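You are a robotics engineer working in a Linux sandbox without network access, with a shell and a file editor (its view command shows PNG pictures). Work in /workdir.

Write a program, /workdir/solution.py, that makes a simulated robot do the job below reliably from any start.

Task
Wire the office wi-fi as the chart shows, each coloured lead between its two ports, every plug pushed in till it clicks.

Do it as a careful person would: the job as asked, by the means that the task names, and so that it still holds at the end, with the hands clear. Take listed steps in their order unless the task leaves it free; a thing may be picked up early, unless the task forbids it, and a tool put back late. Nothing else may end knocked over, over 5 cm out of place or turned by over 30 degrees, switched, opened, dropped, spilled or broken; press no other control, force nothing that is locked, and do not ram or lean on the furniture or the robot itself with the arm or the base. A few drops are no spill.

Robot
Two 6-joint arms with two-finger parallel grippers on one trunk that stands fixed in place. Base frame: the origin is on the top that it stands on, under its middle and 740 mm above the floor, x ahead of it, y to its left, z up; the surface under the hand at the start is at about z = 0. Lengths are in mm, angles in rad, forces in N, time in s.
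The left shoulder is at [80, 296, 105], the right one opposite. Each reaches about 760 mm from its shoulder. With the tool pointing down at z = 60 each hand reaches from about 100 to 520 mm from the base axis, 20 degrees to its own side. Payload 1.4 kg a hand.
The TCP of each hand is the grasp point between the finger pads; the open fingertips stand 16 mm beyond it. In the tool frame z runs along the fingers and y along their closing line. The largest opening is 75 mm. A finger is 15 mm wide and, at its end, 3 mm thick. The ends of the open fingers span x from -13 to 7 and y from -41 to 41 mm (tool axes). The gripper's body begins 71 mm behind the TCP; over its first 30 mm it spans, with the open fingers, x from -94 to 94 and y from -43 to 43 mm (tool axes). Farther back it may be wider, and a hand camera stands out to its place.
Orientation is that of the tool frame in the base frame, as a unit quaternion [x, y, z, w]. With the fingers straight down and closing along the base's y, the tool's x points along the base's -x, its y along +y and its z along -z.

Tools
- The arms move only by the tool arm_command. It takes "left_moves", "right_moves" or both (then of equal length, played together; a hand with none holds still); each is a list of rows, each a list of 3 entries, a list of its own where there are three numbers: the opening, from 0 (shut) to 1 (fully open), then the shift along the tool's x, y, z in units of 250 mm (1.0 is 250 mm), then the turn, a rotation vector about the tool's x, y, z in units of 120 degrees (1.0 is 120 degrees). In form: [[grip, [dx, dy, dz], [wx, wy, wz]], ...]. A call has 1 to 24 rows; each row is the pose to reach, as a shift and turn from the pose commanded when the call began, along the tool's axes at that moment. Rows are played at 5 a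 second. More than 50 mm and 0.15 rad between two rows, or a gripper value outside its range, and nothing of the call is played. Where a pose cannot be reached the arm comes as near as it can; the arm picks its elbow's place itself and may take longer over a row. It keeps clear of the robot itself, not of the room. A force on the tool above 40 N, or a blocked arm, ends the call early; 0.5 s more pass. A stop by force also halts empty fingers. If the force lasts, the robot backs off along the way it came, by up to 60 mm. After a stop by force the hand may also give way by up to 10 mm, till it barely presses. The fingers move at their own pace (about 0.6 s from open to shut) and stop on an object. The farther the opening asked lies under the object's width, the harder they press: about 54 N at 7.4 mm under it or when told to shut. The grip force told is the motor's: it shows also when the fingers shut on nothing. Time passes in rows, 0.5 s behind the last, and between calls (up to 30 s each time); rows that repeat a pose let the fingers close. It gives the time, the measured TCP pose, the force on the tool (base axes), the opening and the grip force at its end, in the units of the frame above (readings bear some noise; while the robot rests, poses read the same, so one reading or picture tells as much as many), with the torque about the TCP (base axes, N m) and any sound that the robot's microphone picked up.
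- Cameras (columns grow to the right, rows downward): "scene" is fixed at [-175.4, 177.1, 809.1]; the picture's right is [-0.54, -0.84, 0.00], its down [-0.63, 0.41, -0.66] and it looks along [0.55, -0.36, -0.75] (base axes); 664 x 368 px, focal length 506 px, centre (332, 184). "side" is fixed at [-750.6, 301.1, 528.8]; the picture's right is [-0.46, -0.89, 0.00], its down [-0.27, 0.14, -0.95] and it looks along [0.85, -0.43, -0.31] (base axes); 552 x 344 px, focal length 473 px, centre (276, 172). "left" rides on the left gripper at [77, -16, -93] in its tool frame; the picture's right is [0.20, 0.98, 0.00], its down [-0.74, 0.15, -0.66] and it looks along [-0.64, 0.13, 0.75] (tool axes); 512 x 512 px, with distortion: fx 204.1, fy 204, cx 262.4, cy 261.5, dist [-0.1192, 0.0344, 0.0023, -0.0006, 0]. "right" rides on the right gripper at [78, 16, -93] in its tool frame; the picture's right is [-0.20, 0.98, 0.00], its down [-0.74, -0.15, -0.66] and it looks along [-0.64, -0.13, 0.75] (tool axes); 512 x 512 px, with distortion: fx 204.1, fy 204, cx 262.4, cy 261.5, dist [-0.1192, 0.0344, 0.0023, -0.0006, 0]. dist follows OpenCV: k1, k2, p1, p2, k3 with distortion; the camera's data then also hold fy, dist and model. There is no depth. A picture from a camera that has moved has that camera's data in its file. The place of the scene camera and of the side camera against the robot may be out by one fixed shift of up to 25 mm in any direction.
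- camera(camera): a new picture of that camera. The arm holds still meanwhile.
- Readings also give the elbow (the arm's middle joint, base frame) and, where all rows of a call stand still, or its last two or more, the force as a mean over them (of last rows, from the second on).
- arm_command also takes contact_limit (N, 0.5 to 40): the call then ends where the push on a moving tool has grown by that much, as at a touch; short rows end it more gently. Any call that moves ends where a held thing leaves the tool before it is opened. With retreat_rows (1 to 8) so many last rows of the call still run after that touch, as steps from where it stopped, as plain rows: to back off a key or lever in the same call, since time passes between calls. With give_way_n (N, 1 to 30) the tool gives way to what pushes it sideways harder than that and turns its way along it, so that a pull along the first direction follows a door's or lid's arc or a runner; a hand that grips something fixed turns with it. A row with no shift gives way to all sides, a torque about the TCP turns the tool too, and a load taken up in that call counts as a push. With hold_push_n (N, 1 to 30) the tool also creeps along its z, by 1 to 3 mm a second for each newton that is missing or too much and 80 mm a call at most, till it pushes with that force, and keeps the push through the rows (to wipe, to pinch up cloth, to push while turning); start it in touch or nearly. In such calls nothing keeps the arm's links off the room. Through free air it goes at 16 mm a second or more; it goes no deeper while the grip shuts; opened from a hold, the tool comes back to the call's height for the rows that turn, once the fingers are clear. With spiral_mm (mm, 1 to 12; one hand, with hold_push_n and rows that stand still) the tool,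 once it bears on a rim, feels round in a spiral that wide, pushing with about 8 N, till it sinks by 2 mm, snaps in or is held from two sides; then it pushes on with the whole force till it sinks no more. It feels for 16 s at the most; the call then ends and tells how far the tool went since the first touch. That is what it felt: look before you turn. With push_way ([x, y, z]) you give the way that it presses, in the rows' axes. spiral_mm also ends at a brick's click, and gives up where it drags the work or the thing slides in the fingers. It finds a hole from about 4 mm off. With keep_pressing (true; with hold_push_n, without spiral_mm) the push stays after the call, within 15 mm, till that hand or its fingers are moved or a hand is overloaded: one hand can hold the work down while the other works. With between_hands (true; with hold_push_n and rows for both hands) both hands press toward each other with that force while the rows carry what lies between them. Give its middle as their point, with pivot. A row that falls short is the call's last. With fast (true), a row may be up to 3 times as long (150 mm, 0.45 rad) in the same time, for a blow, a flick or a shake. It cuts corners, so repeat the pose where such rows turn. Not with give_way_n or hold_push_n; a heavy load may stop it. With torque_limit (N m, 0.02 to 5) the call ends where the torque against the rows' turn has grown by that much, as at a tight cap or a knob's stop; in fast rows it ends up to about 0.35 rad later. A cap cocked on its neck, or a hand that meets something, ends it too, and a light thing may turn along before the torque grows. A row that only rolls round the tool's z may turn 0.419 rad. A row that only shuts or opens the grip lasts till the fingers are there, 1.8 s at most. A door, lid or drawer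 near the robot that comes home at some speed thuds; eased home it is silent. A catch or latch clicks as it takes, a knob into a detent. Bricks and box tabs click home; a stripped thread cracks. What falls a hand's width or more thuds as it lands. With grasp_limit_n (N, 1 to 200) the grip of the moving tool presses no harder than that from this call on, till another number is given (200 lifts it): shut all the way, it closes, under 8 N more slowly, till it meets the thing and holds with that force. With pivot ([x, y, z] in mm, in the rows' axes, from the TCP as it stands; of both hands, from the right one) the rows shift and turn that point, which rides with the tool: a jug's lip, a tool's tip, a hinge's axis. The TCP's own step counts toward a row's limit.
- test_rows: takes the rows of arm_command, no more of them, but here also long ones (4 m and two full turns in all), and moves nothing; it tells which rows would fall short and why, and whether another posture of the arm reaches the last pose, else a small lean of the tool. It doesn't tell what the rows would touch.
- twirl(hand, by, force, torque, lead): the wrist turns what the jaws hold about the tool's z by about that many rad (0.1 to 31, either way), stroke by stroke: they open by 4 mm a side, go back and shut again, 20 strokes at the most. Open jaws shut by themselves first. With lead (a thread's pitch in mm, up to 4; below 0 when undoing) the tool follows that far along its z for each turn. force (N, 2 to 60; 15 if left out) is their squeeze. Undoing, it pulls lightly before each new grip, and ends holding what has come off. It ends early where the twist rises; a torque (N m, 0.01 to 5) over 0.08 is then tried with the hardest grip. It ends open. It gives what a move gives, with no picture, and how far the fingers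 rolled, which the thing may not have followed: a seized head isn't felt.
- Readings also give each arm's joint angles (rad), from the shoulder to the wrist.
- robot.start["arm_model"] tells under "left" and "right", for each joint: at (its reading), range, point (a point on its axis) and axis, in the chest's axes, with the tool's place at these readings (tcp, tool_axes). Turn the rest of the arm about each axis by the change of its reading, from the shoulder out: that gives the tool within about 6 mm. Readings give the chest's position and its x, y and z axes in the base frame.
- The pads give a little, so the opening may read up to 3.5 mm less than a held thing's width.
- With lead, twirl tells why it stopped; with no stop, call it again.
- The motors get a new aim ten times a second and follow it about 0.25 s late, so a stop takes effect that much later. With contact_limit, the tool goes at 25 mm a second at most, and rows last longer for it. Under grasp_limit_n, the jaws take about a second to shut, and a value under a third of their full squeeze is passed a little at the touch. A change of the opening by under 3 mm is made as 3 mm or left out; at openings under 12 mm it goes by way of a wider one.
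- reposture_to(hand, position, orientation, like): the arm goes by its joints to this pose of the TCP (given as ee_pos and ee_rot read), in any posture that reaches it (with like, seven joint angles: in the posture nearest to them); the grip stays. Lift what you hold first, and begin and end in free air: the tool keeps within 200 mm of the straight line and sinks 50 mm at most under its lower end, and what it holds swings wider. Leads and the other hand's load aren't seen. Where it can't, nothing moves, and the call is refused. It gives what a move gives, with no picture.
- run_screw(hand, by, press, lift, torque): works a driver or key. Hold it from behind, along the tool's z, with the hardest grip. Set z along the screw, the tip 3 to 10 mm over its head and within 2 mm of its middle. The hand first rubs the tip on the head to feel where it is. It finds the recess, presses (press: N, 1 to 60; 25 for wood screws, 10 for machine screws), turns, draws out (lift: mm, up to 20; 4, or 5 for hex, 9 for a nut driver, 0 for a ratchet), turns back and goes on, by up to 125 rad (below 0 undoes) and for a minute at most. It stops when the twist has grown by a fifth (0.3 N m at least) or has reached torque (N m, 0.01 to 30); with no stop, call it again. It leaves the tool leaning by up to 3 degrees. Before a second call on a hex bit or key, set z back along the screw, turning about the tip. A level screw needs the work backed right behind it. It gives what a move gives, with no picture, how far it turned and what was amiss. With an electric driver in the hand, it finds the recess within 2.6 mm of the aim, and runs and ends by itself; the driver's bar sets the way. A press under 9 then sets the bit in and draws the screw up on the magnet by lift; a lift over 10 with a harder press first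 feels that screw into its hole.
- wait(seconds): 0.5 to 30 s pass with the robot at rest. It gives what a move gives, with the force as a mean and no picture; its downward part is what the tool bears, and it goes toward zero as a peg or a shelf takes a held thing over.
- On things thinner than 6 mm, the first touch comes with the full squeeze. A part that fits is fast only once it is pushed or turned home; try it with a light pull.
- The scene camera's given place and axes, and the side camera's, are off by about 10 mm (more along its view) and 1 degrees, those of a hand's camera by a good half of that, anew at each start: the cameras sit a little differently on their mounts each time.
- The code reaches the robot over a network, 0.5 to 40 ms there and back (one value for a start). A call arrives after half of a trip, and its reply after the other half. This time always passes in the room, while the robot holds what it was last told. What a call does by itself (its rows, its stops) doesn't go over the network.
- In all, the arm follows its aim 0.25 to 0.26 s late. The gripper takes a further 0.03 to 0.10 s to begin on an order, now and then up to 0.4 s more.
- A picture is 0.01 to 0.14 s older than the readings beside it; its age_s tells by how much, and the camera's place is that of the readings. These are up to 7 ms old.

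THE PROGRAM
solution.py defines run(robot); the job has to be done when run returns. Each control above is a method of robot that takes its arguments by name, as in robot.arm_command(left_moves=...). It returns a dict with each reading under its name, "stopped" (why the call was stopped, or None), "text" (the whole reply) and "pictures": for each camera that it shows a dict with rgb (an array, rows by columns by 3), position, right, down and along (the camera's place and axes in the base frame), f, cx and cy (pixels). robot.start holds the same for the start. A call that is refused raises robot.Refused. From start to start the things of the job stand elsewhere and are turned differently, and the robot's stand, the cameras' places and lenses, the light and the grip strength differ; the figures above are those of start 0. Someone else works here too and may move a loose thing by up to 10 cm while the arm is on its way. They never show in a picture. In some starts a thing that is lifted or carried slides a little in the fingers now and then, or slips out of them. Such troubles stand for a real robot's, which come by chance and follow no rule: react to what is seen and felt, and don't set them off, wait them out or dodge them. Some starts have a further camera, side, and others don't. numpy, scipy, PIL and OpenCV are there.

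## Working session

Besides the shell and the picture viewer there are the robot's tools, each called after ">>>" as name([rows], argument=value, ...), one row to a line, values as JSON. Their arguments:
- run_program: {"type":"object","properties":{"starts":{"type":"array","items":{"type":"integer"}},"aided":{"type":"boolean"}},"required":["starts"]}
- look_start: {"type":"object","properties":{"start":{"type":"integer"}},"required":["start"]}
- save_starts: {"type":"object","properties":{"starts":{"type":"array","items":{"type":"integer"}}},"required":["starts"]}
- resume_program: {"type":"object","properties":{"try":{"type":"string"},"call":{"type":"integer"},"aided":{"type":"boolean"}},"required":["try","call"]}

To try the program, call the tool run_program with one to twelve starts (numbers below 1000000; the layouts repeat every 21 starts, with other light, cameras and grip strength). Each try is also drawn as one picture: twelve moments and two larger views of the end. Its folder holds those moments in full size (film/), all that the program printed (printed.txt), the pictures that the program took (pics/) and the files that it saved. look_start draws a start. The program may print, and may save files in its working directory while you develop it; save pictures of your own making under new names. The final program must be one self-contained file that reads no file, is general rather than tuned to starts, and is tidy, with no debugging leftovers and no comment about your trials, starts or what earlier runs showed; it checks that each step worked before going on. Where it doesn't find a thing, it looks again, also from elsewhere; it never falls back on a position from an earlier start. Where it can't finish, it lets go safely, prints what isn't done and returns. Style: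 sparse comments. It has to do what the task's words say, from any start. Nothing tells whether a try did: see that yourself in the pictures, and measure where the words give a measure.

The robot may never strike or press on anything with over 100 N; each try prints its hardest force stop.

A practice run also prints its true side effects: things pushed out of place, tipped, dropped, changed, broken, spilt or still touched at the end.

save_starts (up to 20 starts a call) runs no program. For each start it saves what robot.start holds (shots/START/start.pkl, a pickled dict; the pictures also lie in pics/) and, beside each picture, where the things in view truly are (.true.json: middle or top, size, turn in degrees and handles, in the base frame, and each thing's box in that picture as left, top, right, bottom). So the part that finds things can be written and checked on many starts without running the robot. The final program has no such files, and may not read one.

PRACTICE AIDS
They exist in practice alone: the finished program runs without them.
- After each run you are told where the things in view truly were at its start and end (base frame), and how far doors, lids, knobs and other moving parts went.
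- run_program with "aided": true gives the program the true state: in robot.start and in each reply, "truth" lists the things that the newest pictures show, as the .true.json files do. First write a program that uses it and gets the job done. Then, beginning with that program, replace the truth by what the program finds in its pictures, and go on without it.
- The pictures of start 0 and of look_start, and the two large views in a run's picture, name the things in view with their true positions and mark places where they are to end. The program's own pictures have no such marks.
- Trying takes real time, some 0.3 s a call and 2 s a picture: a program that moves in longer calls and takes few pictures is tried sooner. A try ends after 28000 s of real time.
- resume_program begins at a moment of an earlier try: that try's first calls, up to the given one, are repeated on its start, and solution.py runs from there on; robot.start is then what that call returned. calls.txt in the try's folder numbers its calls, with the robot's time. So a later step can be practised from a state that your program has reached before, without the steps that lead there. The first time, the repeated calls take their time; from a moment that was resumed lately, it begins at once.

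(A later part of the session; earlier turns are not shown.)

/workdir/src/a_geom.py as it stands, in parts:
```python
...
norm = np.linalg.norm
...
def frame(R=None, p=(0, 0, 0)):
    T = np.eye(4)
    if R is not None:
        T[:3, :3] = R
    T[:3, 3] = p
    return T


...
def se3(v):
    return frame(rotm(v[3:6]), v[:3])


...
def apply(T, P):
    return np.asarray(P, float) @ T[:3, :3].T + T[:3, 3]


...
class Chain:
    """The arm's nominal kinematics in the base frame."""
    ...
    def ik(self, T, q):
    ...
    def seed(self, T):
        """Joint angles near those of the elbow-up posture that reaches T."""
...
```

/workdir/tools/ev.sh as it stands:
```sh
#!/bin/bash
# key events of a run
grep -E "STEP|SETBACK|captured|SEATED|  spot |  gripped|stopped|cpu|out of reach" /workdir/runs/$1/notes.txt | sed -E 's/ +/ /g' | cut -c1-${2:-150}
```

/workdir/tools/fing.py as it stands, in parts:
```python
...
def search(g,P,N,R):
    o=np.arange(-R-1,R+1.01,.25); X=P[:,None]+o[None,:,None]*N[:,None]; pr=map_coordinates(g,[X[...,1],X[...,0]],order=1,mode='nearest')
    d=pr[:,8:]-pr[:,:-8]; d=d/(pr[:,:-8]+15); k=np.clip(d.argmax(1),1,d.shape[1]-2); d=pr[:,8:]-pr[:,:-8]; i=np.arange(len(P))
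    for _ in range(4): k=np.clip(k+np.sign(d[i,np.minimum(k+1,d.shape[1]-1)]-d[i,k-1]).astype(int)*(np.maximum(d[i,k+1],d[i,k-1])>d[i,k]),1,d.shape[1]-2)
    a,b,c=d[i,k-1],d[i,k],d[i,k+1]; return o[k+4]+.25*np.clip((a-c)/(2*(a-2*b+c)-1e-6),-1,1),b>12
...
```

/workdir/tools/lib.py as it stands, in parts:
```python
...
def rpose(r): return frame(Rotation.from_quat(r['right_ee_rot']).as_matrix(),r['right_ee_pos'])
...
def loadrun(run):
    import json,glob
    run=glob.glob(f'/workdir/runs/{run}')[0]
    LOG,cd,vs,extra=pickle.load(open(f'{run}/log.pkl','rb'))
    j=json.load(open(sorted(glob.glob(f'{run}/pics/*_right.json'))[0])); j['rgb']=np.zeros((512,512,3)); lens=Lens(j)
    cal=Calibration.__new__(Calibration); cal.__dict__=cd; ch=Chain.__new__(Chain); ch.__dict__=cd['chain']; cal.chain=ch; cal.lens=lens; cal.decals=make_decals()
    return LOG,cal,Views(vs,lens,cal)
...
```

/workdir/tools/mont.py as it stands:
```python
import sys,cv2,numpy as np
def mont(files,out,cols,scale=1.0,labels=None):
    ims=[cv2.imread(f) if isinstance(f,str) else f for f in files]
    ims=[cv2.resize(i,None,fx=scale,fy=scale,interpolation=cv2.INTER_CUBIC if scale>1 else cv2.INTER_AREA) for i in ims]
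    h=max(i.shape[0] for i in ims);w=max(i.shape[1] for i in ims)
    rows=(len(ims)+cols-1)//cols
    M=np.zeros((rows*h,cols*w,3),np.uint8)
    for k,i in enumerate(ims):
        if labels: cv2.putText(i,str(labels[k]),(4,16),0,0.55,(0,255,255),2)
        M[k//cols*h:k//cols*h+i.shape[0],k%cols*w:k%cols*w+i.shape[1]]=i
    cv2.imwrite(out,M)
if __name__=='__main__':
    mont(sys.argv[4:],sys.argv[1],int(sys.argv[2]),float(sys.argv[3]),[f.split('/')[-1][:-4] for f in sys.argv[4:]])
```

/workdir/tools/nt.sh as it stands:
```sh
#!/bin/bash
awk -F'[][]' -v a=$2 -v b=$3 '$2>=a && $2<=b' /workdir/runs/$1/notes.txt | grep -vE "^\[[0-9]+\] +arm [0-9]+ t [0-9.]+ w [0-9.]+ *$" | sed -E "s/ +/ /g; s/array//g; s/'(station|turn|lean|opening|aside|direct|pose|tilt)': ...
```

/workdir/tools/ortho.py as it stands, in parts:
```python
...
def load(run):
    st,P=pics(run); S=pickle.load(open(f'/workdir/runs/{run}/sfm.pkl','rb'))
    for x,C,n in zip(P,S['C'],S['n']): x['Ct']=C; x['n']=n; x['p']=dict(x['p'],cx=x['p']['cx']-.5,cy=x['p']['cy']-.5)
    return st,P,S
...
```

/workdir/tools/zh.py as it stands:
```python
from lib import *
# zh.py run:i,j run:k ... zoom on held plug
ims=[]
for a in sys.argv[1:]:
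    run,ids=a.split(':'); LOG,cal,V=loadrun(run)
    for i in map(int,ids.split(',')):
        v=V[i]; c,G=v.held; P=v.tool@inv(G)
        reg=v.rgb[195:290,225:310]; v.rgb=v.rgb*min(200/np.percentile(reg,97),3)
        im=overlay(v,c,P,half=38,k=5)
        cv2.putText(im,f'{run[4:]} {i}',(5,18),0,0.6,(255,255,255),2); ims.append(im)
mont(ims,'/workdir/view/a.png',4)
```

View /workdir/start0/pics/000_scene.png

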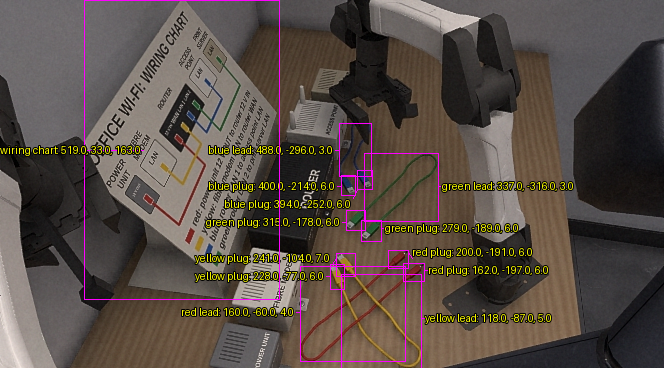

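```bash
cd /workdir; for s in 0 1 2 3 4 5; do echo "== $s"; tools/ev.sh 011_start$s 110 | grep -E "SETBACK|SEATED|cpu" | sed -E 's/^\[[0-9]+\] //' | tr '\n' ';' | cut -c1-1200; echo; done; cat tools/t5.py | head -40; ls tools
```

```text
== 0
SEATED yellow fibre modem LAN 24 (0, 0);SEATED red power unit 12 V OUT 24 (0, 0);SEATED red router 12 V IN 24 (0, 0);SEATED green print server LAN 24 (0, 0);SETBACK blue the fingers met something on their way down;SETBACK blue the fingers met something on their way down;SEATED blue access point LAN 24 (0, 0);SETBACK green the fingers met something on their way down;SETBACK green the fingers met something on their way down;SETBACK green the fingers met something on their way down;SETBACK green the fingers met something on their way down;cpu 32.253061699;

== 1
SEATED yellow fibre modem LAN 24 (0, 0);SEATED red power unit 12 V OUT 24 (0, 0);SEATED yellow router WAN 24 (0, 0);SEATED red router 12 V IN 24 (0, 0);SEATED green print server LAN 26 (0, -3.5);SETBACK blue no room for the hand;SETBACK blue no room for the hand;SETBACK blue no room for the hand;SEATED green router LAN 2 28 (0, 7);cpu 28.600848869;

== 2
SEATED yellow fibre modem LAN 24 (0, 0);SETBACK red the socket was not found;SEATED red power unit 12 V OUT 24 (0, 0);SEATED yellow router WAN 24 (0, 0);SETBACK red the arm was stopped on its way;SETBACK red the arm was stopped on its way;SETBACK red the arm was stopped on its way;SETBACK red the arm was stopped on its way;SEATED green print server LAN 26 (0, 3.5);SEATED blue router LAN 1 24 (0, 0);SETBACK blue no room for the hand;SETBACK blue no room for the hand;SETBACK blue no room for the hand;SEATED green router LAN 2 24 (0, 0);cpu 36.381136549;

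== 3
SEATED yellow router WAN 24 (0, 0);SEATED red power unit 12 V OUT 24 (0, 0);SETBACK yellow no room for the hand;SETBACK yellow no room for the hand;SETBACK yellow no room for the hand;SEATED red router 12 V IN 24 (0, 0);SEATED green print server LAN 26 (0, 3.5);SEATED blue router LAN 1 24 (0, 0);SETBACK blue no room for the hand;SETBACK blue no room for the hand;SETBACK blue no room for the hand;SETBACK green the fingers met something on their way down;SEATED green router LAN 2 24 (0, 0);cpu 33.886705537;

== 4
SEATED yellow fibre modem LAN 26 (0, -3.5);SETBACK red the socket was not found;SETBACK red the plug is not where it was seen;SETBACK red the socket was not found;SETBACK red no room for the hand;SETBACK yellow the arm was stopped on its way;SETBACK yellow the socket was not found;SEATED yellow router WAN 24 (0, 0);SEATED red power unit 12 V OUT 24 (0, 0);SEATED red router 12 V IN 24 (0, 0);SETBACK green the plug did not click;SEATED green print server LAN 24 (0, 0);SETBACK blue the socket was not found;SEATED blue access point LAN 24 (0, 0);SEATED blue router LAN 1 24 (0, 0);SEATED green router LAN 2 24 (0, 0);cpu 49.322004003;

== 5
SEATED yellow router WAN 24 (0, 0);SEATED red power unit 12 V OUT 24 (0, 0);SETBACK yellow no loose plug found;SETBACK yellow no loose plug found;SETBACK yellow no loose plug found;SETBACK yellow no loose plug found;SEATED red router 12 V IN 24 (0, 0);SEATED green print server LAN 26 (0, -3.5);SETBACK blue the fingers met something on their way down;SETBACK blue the fingers met something on their way down;SETBACK blue the fingers met something on their way down;SEATED green router LAN 2 24 (0, 0);cpu 52.378452698;

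from lib import *
VERBOSE=True
LOG,cal,V=loadrun('010_start1'); hand=fakehand(cal)
for i,c in ((25,'blue'),(42,'green')):
  vs=[V[i]]
  for d,P in find_plugs(vs[0],c):
    t=time.time(); cost,g=choose_grip(hand,vs,c,P,[33,38,29],lambda g:0); print(P[:3,3],euler(P),cost,vars(g),round(time.time()-t,2))
    if not g.direct: t=time.time(); choose_spot(hand,vs,P,g.pose,33,lambda s:np.ones(len(s),bool)); print(round(time.time()-t,2))
print(refit([V[25],V[26]],'blue',find_plugs(V[25],'blue')[1][1]))
ins=Insertion(hand,'blue',seat('router WAN'),grip_pose(0,0,33)); print(numbers_of(ins.tool(0,(0,0),(0,4))),numbers_of(ins.tool(0,(0,0),(3,0))))
aims.py
build.sh
com.py
ed.py
edge_try.py
ev.sh
fing.py
inhand.py
ins.py
lay.py
lib.py
mont.py
nt.sh
ortho.py
ortho2.py
ortho3.py
ortho4.py
sfm.py
t1.py
t2.py
t3.py
t4.py
t5.py
t6.py
t7.py
t_acq.py
t_cal.py
t_desk.py
t_model.py
t_model2.py
t_plug.py
vw.py
zh.py
zp.py
```

View /workdir/runs/011_start4/film.png

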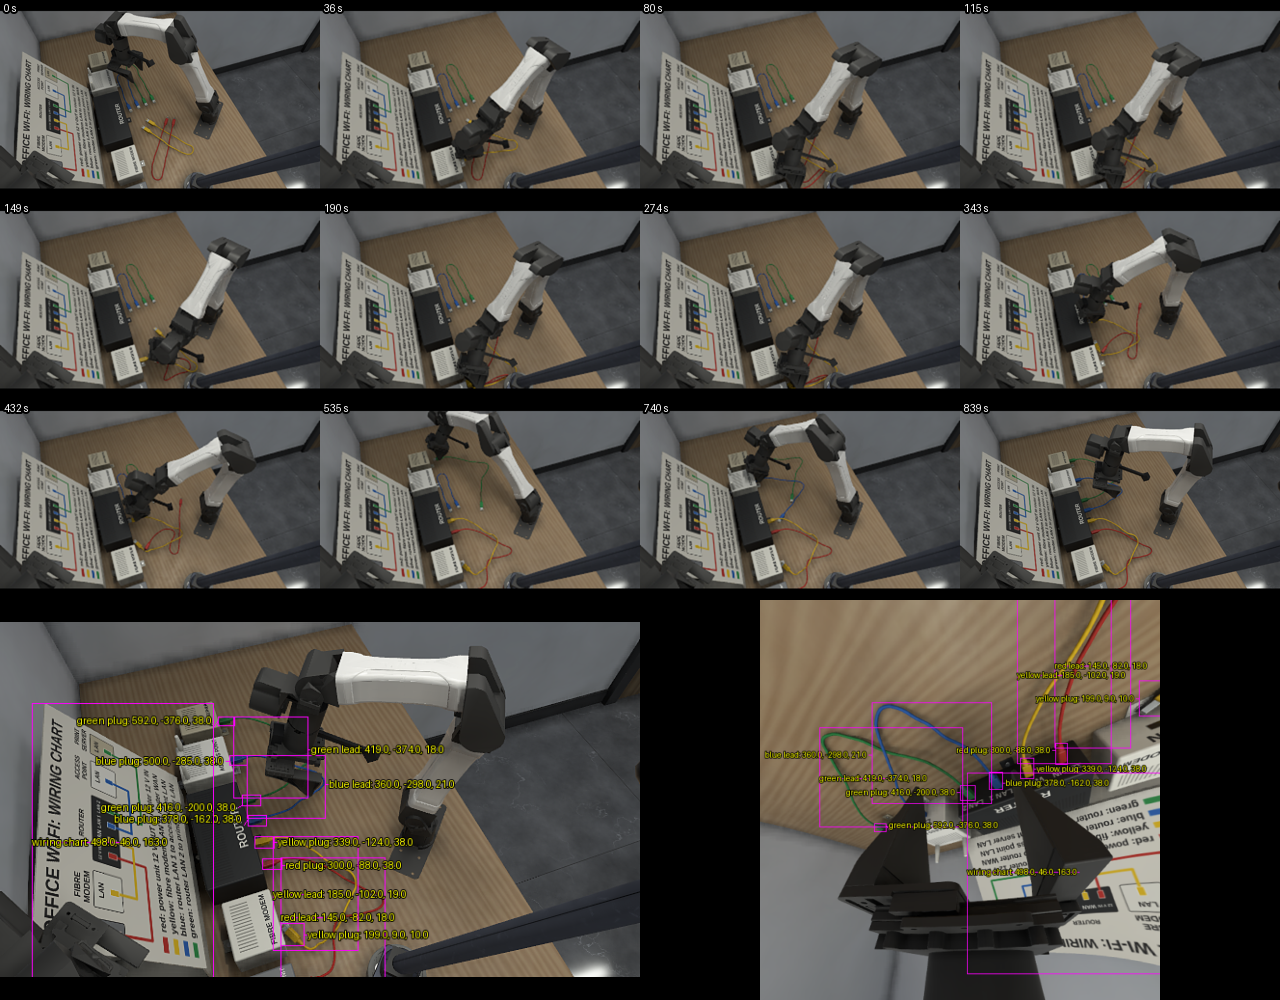

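```bash
cd /workdir; cat src/y_probe.py; cat tools/t7.py; cd tools; python t7.py | head -70
```

```text
import pickle
def run(robot):
    arm = Arm(robot); out = []
    c = arm.chain.points[0][:2]
    for az in (25, 60):
        for z in (18, 52, 85):
            for lean in (-15, 0, 20, 33):
                for swing in (-110, -80, -50, -20, 20, 50, 80, 110):
                    if az == 60 and (z == 85 or swing > 0): continue
                    rs = np.arange(250, 69, -12)
                    Ts = [tool_pose((*(c + r * np.array([np.cos(np.radians(az)), np.sin(np.radians(az))])), z), az + swing, lean) for r in rs]
                    steps = [log6(inv(arm.aim) @ T) for T in Ts]
                    rows = [[0.4, (d[:3] / 250).tolist(), (d[3:] / np.radians(120)).tolist()] for d in steps]
                    try: t = robot.test_rows(right_moves=rows)['text']
                    except robot.Refused as e: t = 'REFUSED ' + str(e)
                    out.append((az, z, lean, swing, rs, Ts, t))
    pickle.dump((out, arm.chain.__dict__), open('probe.pkl', 'wb'))
from lib import *
import re
out,cd=pickle.load(open('/workdir/runs/012_start2/probe.pkl','rb'))
ch=Chain.__new__(Chain); ch.__dict__=cd
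print(ch.points, ch.range)
rows={}
for az,z,lean,sw,rs,Ts,t in out:
    m=re.search(r'short: row ([\d, ]+) \(row \d+: ([^;)]*)',t)
    if m:
        k=int(m[1].split(',')[0])-1; why='B' if 'body' in m[2] else 'J'+''.join(re.findall(r'joint (\d)',m[2])) if 'joint' in m[2] else m[2][:12]
        s=f'{rs[k]}{why}'
        if why=='B' and az==25 and z==18 and sw<0:
            q=ch.ik(Ts[k],ch.seed(Ts[k])); print(lean,sw,rs[k],np.degrees(q).round() if q is not None else None)
    else: s='-'
    rows.setdefault((az,z,lean),[]).append(s)
for k,v in rows.items(): print(k,' '.join(f'{s:>7}' for s in v))
[[  59.8 -300.    64. ]
 [  79.8 -299.8  104.9]
 [ 198.4 -298.9  340.8]
 [ 450.2 -297.1  356.2]
 [ 487.  -296.8  280.8]
 [ 446.2 -297.   247. ]] [[-2.58  3.02]
 [-1.54  2.06]
 [ 0.03  3.05]
 [-1.54  1.54]
 [ 0.03  3.11]
 [-2.06  2.06]]
-15 -110 130 [-14. -26. 153.  57.  76.  71.]
-15 -80 118 [ -7. -16. 148.  58.  79.  47.]
-15 -50 70 [ -3. -19. 150.  63.  84.  22.]
-15 -20 94 [ 15.  -9. 143.  61.  87.  10.]
0 -110 130 [  5. -32. 152.  60.  90.  90.]
0 -80 118 [  6. -29. 151.  58.  90.  61.]
0 -50 94 [ 10. -31. 151.  59.  90.  35.]
0 -20 118 [ 20. -21. 146.  55.  90.  15.]
20 -110 130 [ 31. -25. 148.  66. 108. 118.]
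20 -80 118 [ 33. -35. 152.  62. 110.  87.]
20 -50 118 [ 31. -41. 155.  55. 107.  55.]
20 -20 142 [ 27. -38. 154.  45.  97.  21.]
33 -80 118 [ 51. -28. 151.  67. 122. 109.]
33 -50 118 [ 51. -45. 157.  59. 122.  74.]
33 -20 202 [ 32. -33. 155.  27. 104.  23.]
(25, 18, -15)    130B    118B     70B     94B    130B    106B    118B    166B
(25, 18, 0)    130B    118B     94B    118B    154B    106B    118B    130B
(25, 18, 20)    130B    118B    118B    142B    190B    118B    118B    130B
(25, 18, 33)   250J6    118B    118B    202B    190B    118B    118B   250J6
(25, 52, -15)    130B    118B     82B     70B    106B     94B    118B    130B
(25, 52, 0)    130B    118B    106B     82B    142B    106B    118B    130B
(25, 52, 20)    118B    130B    118B    142B    178B    118B    130B    130B
(25, 52, 33)   250J6    130B    130B    154B    202B    130B    130B   250J6
(25, 85, -15)    118B    106B     94B     70B     94B     94B    106B    130B
(25, 85, 0)    118B    106B     94B     70B    106B     94B    106B    118B
(25, 85, 20)    118B    118B    106B     70B    166B    106B    118B    118B
(25, 85, 33)   250J6    118B    118B    130B    190B    118B    118B   250J6
(60, 18, -15)    142B    118B     70B     94B
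(60, 18, 0)    142B    130B     94B    118B
(60, 18, 20)    142B    154B    118B    142B
(60, 18, 33)   250J6    154B    130B    226B
(60, 52, -15)    130B    130B     82B     94B
(60, 52, 0)    130B    118B    106B     94B
(60, 52, 20)    130B    130B    118B    130B
(60, 52, 33)   250J6    130B    130B    154B
```

```bash
cd /workdir/tools; cat > t8.py <<'EOF'
from lib import *
import re, itertools
out,cd=pickle.load(open('/workdir/runs/012_start2/probe.pkl','rb'))
ch=Chain.__new__(Chain); ch.__dict__=cd
c=ch.points[0][:2]
X=[]
for az,z,lean,sw,rs,Ts,t in out:
    m=re.search(r'short: row ([\d, ]+) \(row \d+: ([^;)]*)',t)
    k=int(m[1].split(',')[0])-1 if m else len(rs)
    if m and 'body' not in m[2]: continue
    for i in range(min(k+1,len(rs))):
        T=Ts[i]; q=ch.ik(T,ch.seed(T))
        if q is None: continue
        f=lambda p: norm(apply(T,p)[:2]-c)
        X.append((i==k, rs[i], f((77,16,-93)), f((-44,0,-150)), f((-90,0,-86)), np.degrees(q[2]), az,z,lean,sw))
X=np.array(X); bad=X[:,0]>0
best=[]
for a,b,w,e,q3 in itertools.product(range(60,160,6),range(40,130,6),range(40,150,10),(0,),(146,150,154,158,180)):
    rej=(X[:,1]<a)|(X[:,2]<b)|(X[:,3]<w)|(X[:,5]>q3)
    best.append(((bad&~rej).sum()*15+(rej&~bad).sum(),(bad&~rej).sum(),(rej&~bad).sum(),a,b,w,q3))
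best.sort(); print(len(X),bad.sum()); 
for b in best[:6]: print(b)
_,_,_,a,b,w,q3=best[0]; rej=(X[:,1]<a)|(X[:,2]<b)|(X[:,3]<w)|(X[:,5]>q3); print(X[bad&~rej].round())
print(X[bad&(X[:,1]>135)].round())
EOF
python t8.py
```

```text
1398 120
(np.int64(265), np.int64(1), np.int64(250), 132, 82, 40, 146)
(np.int64(265), np.int64(1), np.int64(250), 132, 82, 50, 146)
(np.int64(265), np.int64(1), np.int64(250), 132, 82, 60, 146)
(np.int64(265), np.int64(1), np.int64(250), 132, 82, 70, 146)
(np.int64(265), np.int64(1), np.int64(250), 132, 82, 80, 146)
(np.int64(265), np.int64(1), np.int64(250), 132, 82, 90, 146)
[[   1.  142.  214.  146.  134.  146.   60.   18.   20. -110.]]
[[   1.  166.  176.  158.  165.  149.   25.   18.  -15.  110.]
 [   1.  154.   77.  196.  241.  140.   25.   18.    0.   20.]
 [   1.  142.   71.  133.  195.  154.   25.   18.   20.  -20.]
 [   1.  190.   89.  181.  243.  147.   25.   18.   20.   20.]
 [   1.  202.  113.  161.  229.  155.   25.   18.   33.  -20.]
 [   1.  190.   80.  149.  217.  157.   25.   18.   33.   20.]
 [   1.  142.   65.  184.  229.  136.   25.   52.    0.   20.]
 [   1.  142.   71.  133.  195.  147.   25.   52.   20.  -20.]
 [   1.  178.   77.  169.  231.  143.   25.   52.   20.   20.]
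 [   1.  154.   75.  113.  181.  153.   25.   52.   33.  -20.]
 [   1.  202.   92.  161.  229.  148.   25.   52.   33.   20.]
 [   1.  166.   66.  157.  219.  137.   25.   85.   20.   20.]
 [   1.  190.   80.  149.  217.  142.   25.   85.   33.   20.]
 [   1.  142.  179.  137.  147.  152.   60.   18.  -15. -110.]
 [   1.  142.  195.  134.  140.  150.   60.   18.    0. -110.]
 [   1.  142.  214.  146.  134.  146.   60.   18.   20. -110.]
 [   1.  154.  185.  153.  172.  147.   60.   18.   20.  -80.]
 [   1.  142.   71.  133.  195.  154.   60.   18.   20.  -20.]
 [   1.  154.  190.  153.  161.  147.   60.   18.   33.  -80.]
 [   1.  226.  135.  185.  253.  152.   60.   18.   33.  -20.]
 [   1.  154.   75.  113.  181.  153.   60.   52.   33.  -20.]]
```

```bash
cd /workdir/tools; cat aims.py; grep -c "rep " ../runs/011_start*/notes.txt; ../tools/nt.sh 011_start1 14 40 150
```

```text
from lib import *
# aims.py RUN a b : commanded vs read pose per call
LOG,cal,V=loadrun(sys.argv[1]); a,b=int(sys.argv[2]),int(sys.argv[3])
import glob,json
B=se3(cal.theta)@cal.base
aim=None
for i,(n,kw,r) in enumerate(LOG):
    if n=='camera': continue
    if n=='reposture_to': aim=frame(Rotation.from_quat(kw['orientation']).as_matrix(),kw['position'])
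    elif aim is not None and 'right_moves' in kw:
        g,d,w=kw['right_moves'][-1]; aim=aim@se3(np.r_[np.array(d)*250,np.array(w)*np.radians(120)])
    if a<=i+1<=b:
        P=rpose(r); q=np.array(r['right_joint angles'])[cal.chain.used]
        s=''
        if aim is not None:
            qa=cal.chain.ik(aim,q); s=f"miss {B[:3,:3]@(P[:3,3]-aim[:3,3])} dq {np.round((q-qa)*1000) if qa is not None else None}"
        print(i+1,n[:3],len(kw.get('right_moves',[])),numbers_of(B@P),'F',B[:3,:3]@r['right_force'],'w',r['right_width'],s)
../runs/011_start0/notes.txt:1
../runs/011_start1/notes.txt:6
../runs/011_start2/notes.txt:6
../runs/011_start3/notes.txt:3
../runs/011_start4/notes.txt:6
../runs/011_start5/notes.txt:2
[15] view 6 marks 2 tool [-138.2 -41.1 52.88 10.41 32.69 0.33] res [-0.12 0.23 -0.09]
[15] refit [-128.53 -41.87 6.05] [ 8.15 0.7 -1.26] doubt 0.04
[19] gripped [-9.46 0.23 11.96 -0.04 32.87 0.14] asked [-9.63 0. 12.43 -0. 33. 0. ] width 13.0
[20] view 7 marks 2 tool [-137.96 -43.09 18. 8.13 32.89 0.32] res [-0.13 0.1 -0.02]
[20] travel [-200. -57.46 49.96 90. 32.87 0. ] routes 1 wanted 10 spare 8.2
[22] tip [ 0.59 -5.93 -0.87] ang [-0.14 0.2 -0.1 ]
[23] view 8 marks 10 tool [-198.99 -42.12 49.19 89.82 32.62 -0.01] res [-0.04 -0.04 0. ]
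[24] tip [-0.02 8.22 0.55] ang [-0.19 -0.45 -0.68]
[24] captured yellow fibre modem LAN try 0
[25] arm 18 t 48.4 w 13.0 heard: snap
[25] tip [ 0.05 13.21 0.27] ang [-0.02 -0.75 -0.14]
[25] SEATED yellow fibre modem LAN 24 (0, 0)
[26] view 9 marks 8 tool [-200.24 -22.99 49.53 90. 33.57 -0.18] res [-0.33 -0.17 -0.11]
[28] STEP red
[28] travel [ 25.5 -110.21 75. 90.09 10. -0. ] routes 1 wanted 10 spare 2.6
[30] view 10 marks 11 tool [ 24.58 -110.09 73.57 90.36 10.08 -0.25] res [-0.24 0.06 -0. ]
[30] found red near [ 6.4 -152.1] [([ 0.01, 10.31, -170.45, 6.99, 13.96]), ([ 0.02, 1.73, -133.32, 6. , 15.08])]
[30] option [ 1.73 -133.32 6. ] 15 power unit 12 V OUT 0.0 {True, 0, 0, 29, 0, 28.0, 0, 0}
[30] option [ 10.31 -170.45 6.99] 14 router 12 V IN 0.0 {True, 0, 0, 33, 0, 28.0, 0, 0}
[30] travel [ -6.64 -135.57 50.8 15.08 29. 0. ] routes 1 wanted 10 spare 48.3
[32] view 11 marks 6 tool [ -6.98 -134.48 50.22 15.28 28.58 0.52] res [-0.11 0.27 -0.25]
[32] refit [ 2.16 -133.08 5.29] [13.32 -0.59 -0.6 ] doubt 0.04
[35] gripped [-8.92 1.4 11.69 0.04 28.95 0.51] asked [-8.66 0. 12.7 -0. 29. 0. ] width 11.0
[36] view 12 marks 5 tool [ -7.33 -133.17 17.76 13.51 28.94 0.63] res [-0.22 0.48 -0.07]
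[36] travel [-311.73 -53.92 46.27 90. 28.95 45. ] routes 3 wanted 9.3 spare 2.0
[39] tip [-0.6 -6.39 -0.84] ang [ 0.03 0.17 -0.07]
[40] view 13 marks 0 tool [-311.91 -38.45 45.22 90.15 28.86 44.93] res [ 0.26 -0.14 -0.21]
```

```bash
cd /workdir/tools; cat > t9.py <<'EOF'
from lib import *
import glob
# miss (read - true command) after stand-off circles, once a reposture has synced the command
for run in sorted(glob.glob('/workdir/runs/011*')):
    LOG,cal,V=loadrun(os.path.basename(run)); B=se3(cal.theta)@cal.base; aim=None; out=[]
    for i,(n,kw,r) in enumerate(LOG):
        if n=='camera': continue
        if n=='reposture_to': aim=frame(Rotation.from_quat(kw['orientation']).as_matrix(),kw['position'])
        elif aim is not None:
            g,d,w=kw['right_moves'][-1]; aim=aim@se3(np.r_[np.array(d)*250,np.array(w)*np.radians(120)])
            if i+1<len(LOG) and LOG[i+1][0]=='camera' and r['right_width']<14 and (B@rpose(r))[2,3]>35 and len(kw['right_moves'])>11:
                out.append(np.r_[(B@rpose(r))[0,3],B[:3,:3]@(rpose(r)[:3,3]-aim[:3,3])].round(1))
    print(run[-6:],*out[:9])
EOF
python t9.py
```

```text
start0 [332.7  -0.6  -0.2  -1.2] [332.6  -0.5  -1.1  -2.4] [203.8   0.   -0.3  -0.9] [202.2  -1.3  -1.   -1.9]
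start1 [-80.2   0.   -1.6  -1.2] [335.1  -1.   -0.4  -1.2] [336.    0.3   0.2  -0.4] [335.1  -0.3  -1.6  -1.3] [85.2  0.8  0.1 -0.4] [85.2  0.5 -0.6 -0.3]
start2 [342.4  -0.5   0.   -1.1] [342.1  -1.   -0.1  -2.4] [38.5 -0.1  0.   0.2] [92.6 -0.4  0.1  0.2] [92.6 -1.3  0.1 -2.1]
start3 [-309.4    0.7   -0.8   -2.2] [-309.6    1.    -0.8   -1.9] [-71.7   0.   -0.8  -0.2] [349.3  -0.8  -0.1  -1.8] [349.9  -0.8  -0.8  -3. ] [41.7 -0.7 -1.1 -0.5] [41.2 -1.3 -1.6 -1.4] [96.2 -0.8 -0.4 -0.9] [97.8 -0.1 -0.8 -0.8]
start4 [-314.6    0.6   -0.5   -1.1] [-315.6    0.4   -0.2   -0.2] [-315.4    0.3   -0.8   -1.2] [-315.7    0.5   -0.4   -1.4] [-318.4   -1.5  -23.1  -11.3] [-315.9   -0.9  -52.6  -49.4] [-317.5   -1.9  -39.5  -33. ] [-25.6  -1.   -0.8  -0.7] [-25.   -0.8  -0.9  -1. ]
start5 [-317.5    1.5   -1.2   -3.1] [-317.3    1.7   -2.2   -4.4] [-87.1  -0.1  -0.5  -0.6] [333.7  -0.5  -1.2  -2.8] [332.9  -2.3  -1.9  -4.2] [81.8 -0.9 -0.3  0.1] [80.  -0.9 -1.9 -2. ]
```

```bash
cd /workdir/tools; python inhand.py '011*' | cut -c1-170
```

```text
start0 7 yel turn  -0 tilt   0 roll  -0 w 13.0 | p   2/ 0.4 dz  0.0 | p   2/ 0.0 dz  1.0 | p   2/ 0.2 dz  0.4 | fibre modem LAN try 0 24 (0, 0)
start0 12 red turn   8 tilt   0 roll   1 w 11.0 | p   0/ 0.4 dz -0.1 | p   0/ 0.0 dz  0.9 | p   0/-0.0 dz  1.5 | power unit 12 V OUT try 0 24 (0, 0)
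start0 29 red turn  24 tilt   0 roll   8 w 11.0 | p   0/-0.9 dz -0.3 | p  -2/ 0.1 dz  0.7 | p  -1/ 0.4 dz  0.1 | router 12 V IN try 0 24 (0, 0)
start0 34 gre turn  -0 tilt   0 roll  -3 w 13.0 | p   0/ 0.4 dz -0.1 | p   0/ 0.1 dz -0.1 | p   0/ 0.4 dz -0.5 | print server LAN try 0 24 (0, 0)
start0 46 blu turn   8 tilt   0 roll   1 w 13.0 | p   0/ 0.9 dz -0.3 | p   0/ 0.0 dz -0.3 | p   0/-0.2 dz -0.1 | access point LAN try 1 24 (0, 0)
start1 7 yel turn  -0 tilt   0 roll  -1 w 13.0 | p   0/ 0.7 dz -0.0 | p   0/-0.0 dz -0.0 | p   0/ 0.3 dz -0.2 | fibre modem LAN try 0 24 (0, 0)
start1 12 red turn  -0 tilt   0 roll  -1 w 11.0 | p   0/-0.6 dz -0.1 | p   0/ 0.0 dz -0.1 | p   0/ 0.1 dz  0.1 | power unit 12 V OUT try 0 24 (0, 0)
start1 17 yel turn  -0 tilt   0 roll  -2 w 12.8 | p   0/-0.7 dz  0.1 | p   0/ 0.1 dz  0.1 | p   0/-0.1 dz  0.5 | router WAN try 0 24 (0, 0)
start1 22 red turn  -0 tilt   0 roll  -4 w 11.0 | p   0/ 0.2 dz  0.2 | p   0/ 0.1 dz  1.2 | p   0/ 0.3 dz  0.0 | router 12 V IN try 0 24 (0, 0)
start1 27 gre turn -24 tilt   0 roll  -2 w 13.0 | p   0/-2.8 dz  0.6 | p   1/-2.6 dz  0.6 | p   3/-0.1 dz  1.4 | print server LAN try 3 26 (0, -3.5)
start1 42 gre turn  -0 tilt   0 roll  -4 w 13.1 | p   0/ 0.2 dz  0.0 | p   0/ 0.1 dz  0.0 | p  -8/-0.1 dz -0.4 | router LAN 2 try 3 28 (0, 7)
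start2 7 yel turn  -0 tilt   0 roll  -1 w 13.0 | p   0/ 0.8 dz  0.3 | p   0/ 0.1 dz  0.3 | p   1/ 0.3 dz  0.6 | fibre modem LAN try 0 24 (0, 0)
start2 12 red turn  -0 tilt   0 roll  -1 w 10.8 | p   0/ 1.6 dz  0.1 | p   0/ 0.1 dz  0.1 | p -11/ 0.3 dz -1.0 | the socket was not found
start2 19 red turn  -0 tilt   0 roll  -2 w 10.8 | p   4/ 1.4 dz  1.1 | p   3/ 0.0 dz  1.1 | p   2/ 0.2 dz  1.1 | power unit 12 V OUT try 0 24 (0, 0)
start2 24 yel turn  -0 tilt   0 roll   1 w 13.0 | p   0/ 0.4 dz -0.2 | p   0/ 0.1 dz -0.2 | p   0/-0.2 dz -0.2 | router WAN try 0 24 (0, 0)
start2 36 gre turn  -0 tilt   0 roll  -6 w 13.0 | p   0/ 3.2 dz -0.4 | p   0/ 3.2 dz -0.4 | p  -4/-0.1 dz -0.5 | print server LAN try 0 26 (0, 3.5)
start2 41 blu turn -16 tilt   0 roll  -3 w 13.0 | p   0/ 0.1 dz -0.0 | p  -1/ 0.0 dz -0.0 | p  -1/ 0.2 dz  0.8 | router LAN 1 try 0 24 (0, 0)
start2 56 gre turn  -8 tilt   0 roll  -5 w 13.0 | p   1/-1.7 dz  1.1 | p   2/ 0.0 dz  1.1 | p   2/ 0.1 dz  1.0 | router LAN 2 try 0 24 (0, 0)
start3 7 yel turn  -0 tilt   0 roll  -3 w 12.9 | p   0/ 0.1 dz  0.2 | p  -1/ 0.1 dz  0.2 | p   0/ 0.3 dz -30.1 | router WAN try 0 24 (0, 0)
start3 12 red turn  -0 tilt   0 roll   0 w 10.8 | p   0/ 2.1 dz  0.1 | p   0/ 0.0 dz  0.1 | p   0/ 0.1 dz -0.5 | power unit 12 V OUT try 0 24 (0, 0)
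start3 23 red turn  -0 tilt   0 roll   1 w 10.8 | p   1/-0.3 dz  0.1 | p   2/ 0.2 dz  1.1 | p   2/-0.1 dz  1.0 | router 12 V IN try 0 24 (0, 0)
start3 31 gre turn  -0 tilt   0 roll  -7 w 13.1 | p   0/ 2.9 dz -0.1 | p   0/ 2.8 dz -0.1 | p  -3/-0.1 dz -0.1 | print server LAN try 0 26 (0, 3.5)
start3 36 blu turn -24 tilt   0 roll  -4 w 12.9 | p   0/ 0.1 dz  0.0 | p   1/-0.0 dz  0.0 | p   1/ 0.2 dz  0.2 | router LAN 1 try 0 24 (0, 0)
start3 53 gre turn  -8 tilt   0 roll  -4 w 12.9 | p   0/ 0.5 dz -0.0 | p   0/-0.1 dz  3.0 | p   0/-0.0 dz  3.5 | router LAN 2 try 7 24 (0, 0)
start4 7 yel turn  -0 tilt   0 roll  -0 w 12.8 | p   4/ 2.3 dz  1.6 | p   3/ 0.1 dz  1.6 | p   4/ 0.2 dz  1.9 | fibre modem LAN try 0 26 (0, -3.5)
start4 12 red turn  16 tilt   0 roll   3 w 11.2 | p   3/ 3.5 dz  0.5 | p   1/ 3.4 dz  1.5 | p  -1/ 0.3 dz  1.5 | the socket was not found
start4 21 red turn  16 tilt   0 roll  -4 w 11.2 | p  31/17.5 dz  4.6 | p  31/16.8 dz  7.6 | p  14/ 2.0 dz  5.3 | the socket was not found
start4 35 yel turn  -0 tilt   0 roll  -3 w 12.8 | p   0/ 1.2 dz -0.1 | p   0/-0.0 dz -0.1 | p -17/ 0.3 dz -1.1 | the socket was not found
start4 42 yel turn  -0 tilt   0 roll  -1 w 12.8 | p   0/-1.2 dz -0.1 | p   0/ 0.1 dz -0.1 | p   1/ 0.3 dz -0.1 | router WAN try 0 24 (0, 0)
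start4 47 red turn  -0 tilt   0 roll  -6 w 11.2 | p  -4/-6.0 dz  1.6 | p  -5/-6.0 dz  0.6 | p   1/ 0.0 dz  1.1 | power unit 12 V OUT try 0 24 (0, 0)
start4 53 red turn  -0 tilt   0 roll   1 w 11.2 | p   1/ 2.0 dz  1.1 | p   1/ 0.0 dz  0.1 | p   1/-0.1 dz  0.2 | router 12 V IN try 0 24 (0, 0)
start4 61 gre turn  -0 tilt   0 roll  -7 w 13.2 | p   0/ 2.7 dz  0.2 | p   0/ 2.7 dz  0.2 | p  -2/ 0.1 dz  0.7 | print server LAN try 1 the plug did not click
start4 66 gre turn  -0 tilt   0 roll  -1 w 12.8 | p   0/ 0.3 dz -0.3 | p   0/-0.0 dz -0.3 | p   0/ 0.1 dz -0.6 | print server LAN try 0 24 (0, 0)
start4 71 blu turn -24 tilt   0 roll  -2 w 12.8 | p   0/-1.9 dz  0.4 | p  -3/-0.0 dz  1.4 | p  -2/ 0.0 dz  2.0 | the socket was not found
start4 78 blu turn  -0 tilt   0 roll  -2 w 12.8 | p   0/-0.2 dz -0.1 | p   1/-0.1 dz -0.1 | p   0/-0.4 dz  0.0 | access point LAN try 0 24 (0, 0)
start4 83 blu turn  -0 tilt   0 roll  -3 w 12.8 | p   0/-0.6 dz  0.4 | p   0/-0.1 dz  0.4 | p   0/ 0.1 dz  0.0 | router LAN 1 try 0 24 (0, 0)
start4 88 gre turn  -8 tilt   0 roll  -4 w 12.8 | p   0/-0.5 dz -0.1 | p   0/-0.0 dz -0.1 | p   0/-0.1 dz -0.0 | router LAN 2 try 5 24 (0, 0)
start5 7 yel turn  -0 tilt   0 roll   2 w 12.9 | p   0/-0.1 dz -0.3 | p   0/ 0.0 dz -0.3 | p   1/ 0.4 dz -0.4 | router WAN try 0 24 (0, 0)
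start5 12 red turn  -0 tilt   0 roll  -5 w 10.9 | p   0/ 0.0 dz -0.2 | p  -1/-0.1 dz -0.2 | p   0/ 0.2 dz  0.2 | power unit 12 V OUT try 0 24 (0, 0)
start5 77 red turn  -0 tilt   0 roll  -1 w 11.1 | p   0/-0.5 dz  0.2 | p  -1/ 0.0 dz  1.2 | p  -1/-0.4 dz  0.4 | router 12 V IN try 0 24 (0, 0)
start5 82 gre turn  -8 tilt   0 roll  -5 w 12.7 | p   0/-0.5 dz  0.3 | p   0/ 0.1 dz  0.3 | p   0/-0.1 dz -0.1 | print server LAN try 1 26 (0, -3.5)
start5 99 gre turn  -8 tilt   0 roll  -6 w 13.0 | p   0/ 0.4 dz  0.2 | p   0/ 0.1 dz  0.2 | p   0/-0.2 dz  0.4 | router LAN 2 try 1 24 (0, 0)
```

```bash
cd /workdir/tools; python zh.py 011_start0:8,13 011_start1:43 011_start2:13,37 011_start3:54 011_start4:36,72,22,8 011_start5:100,83
```

```text
(no output)
```

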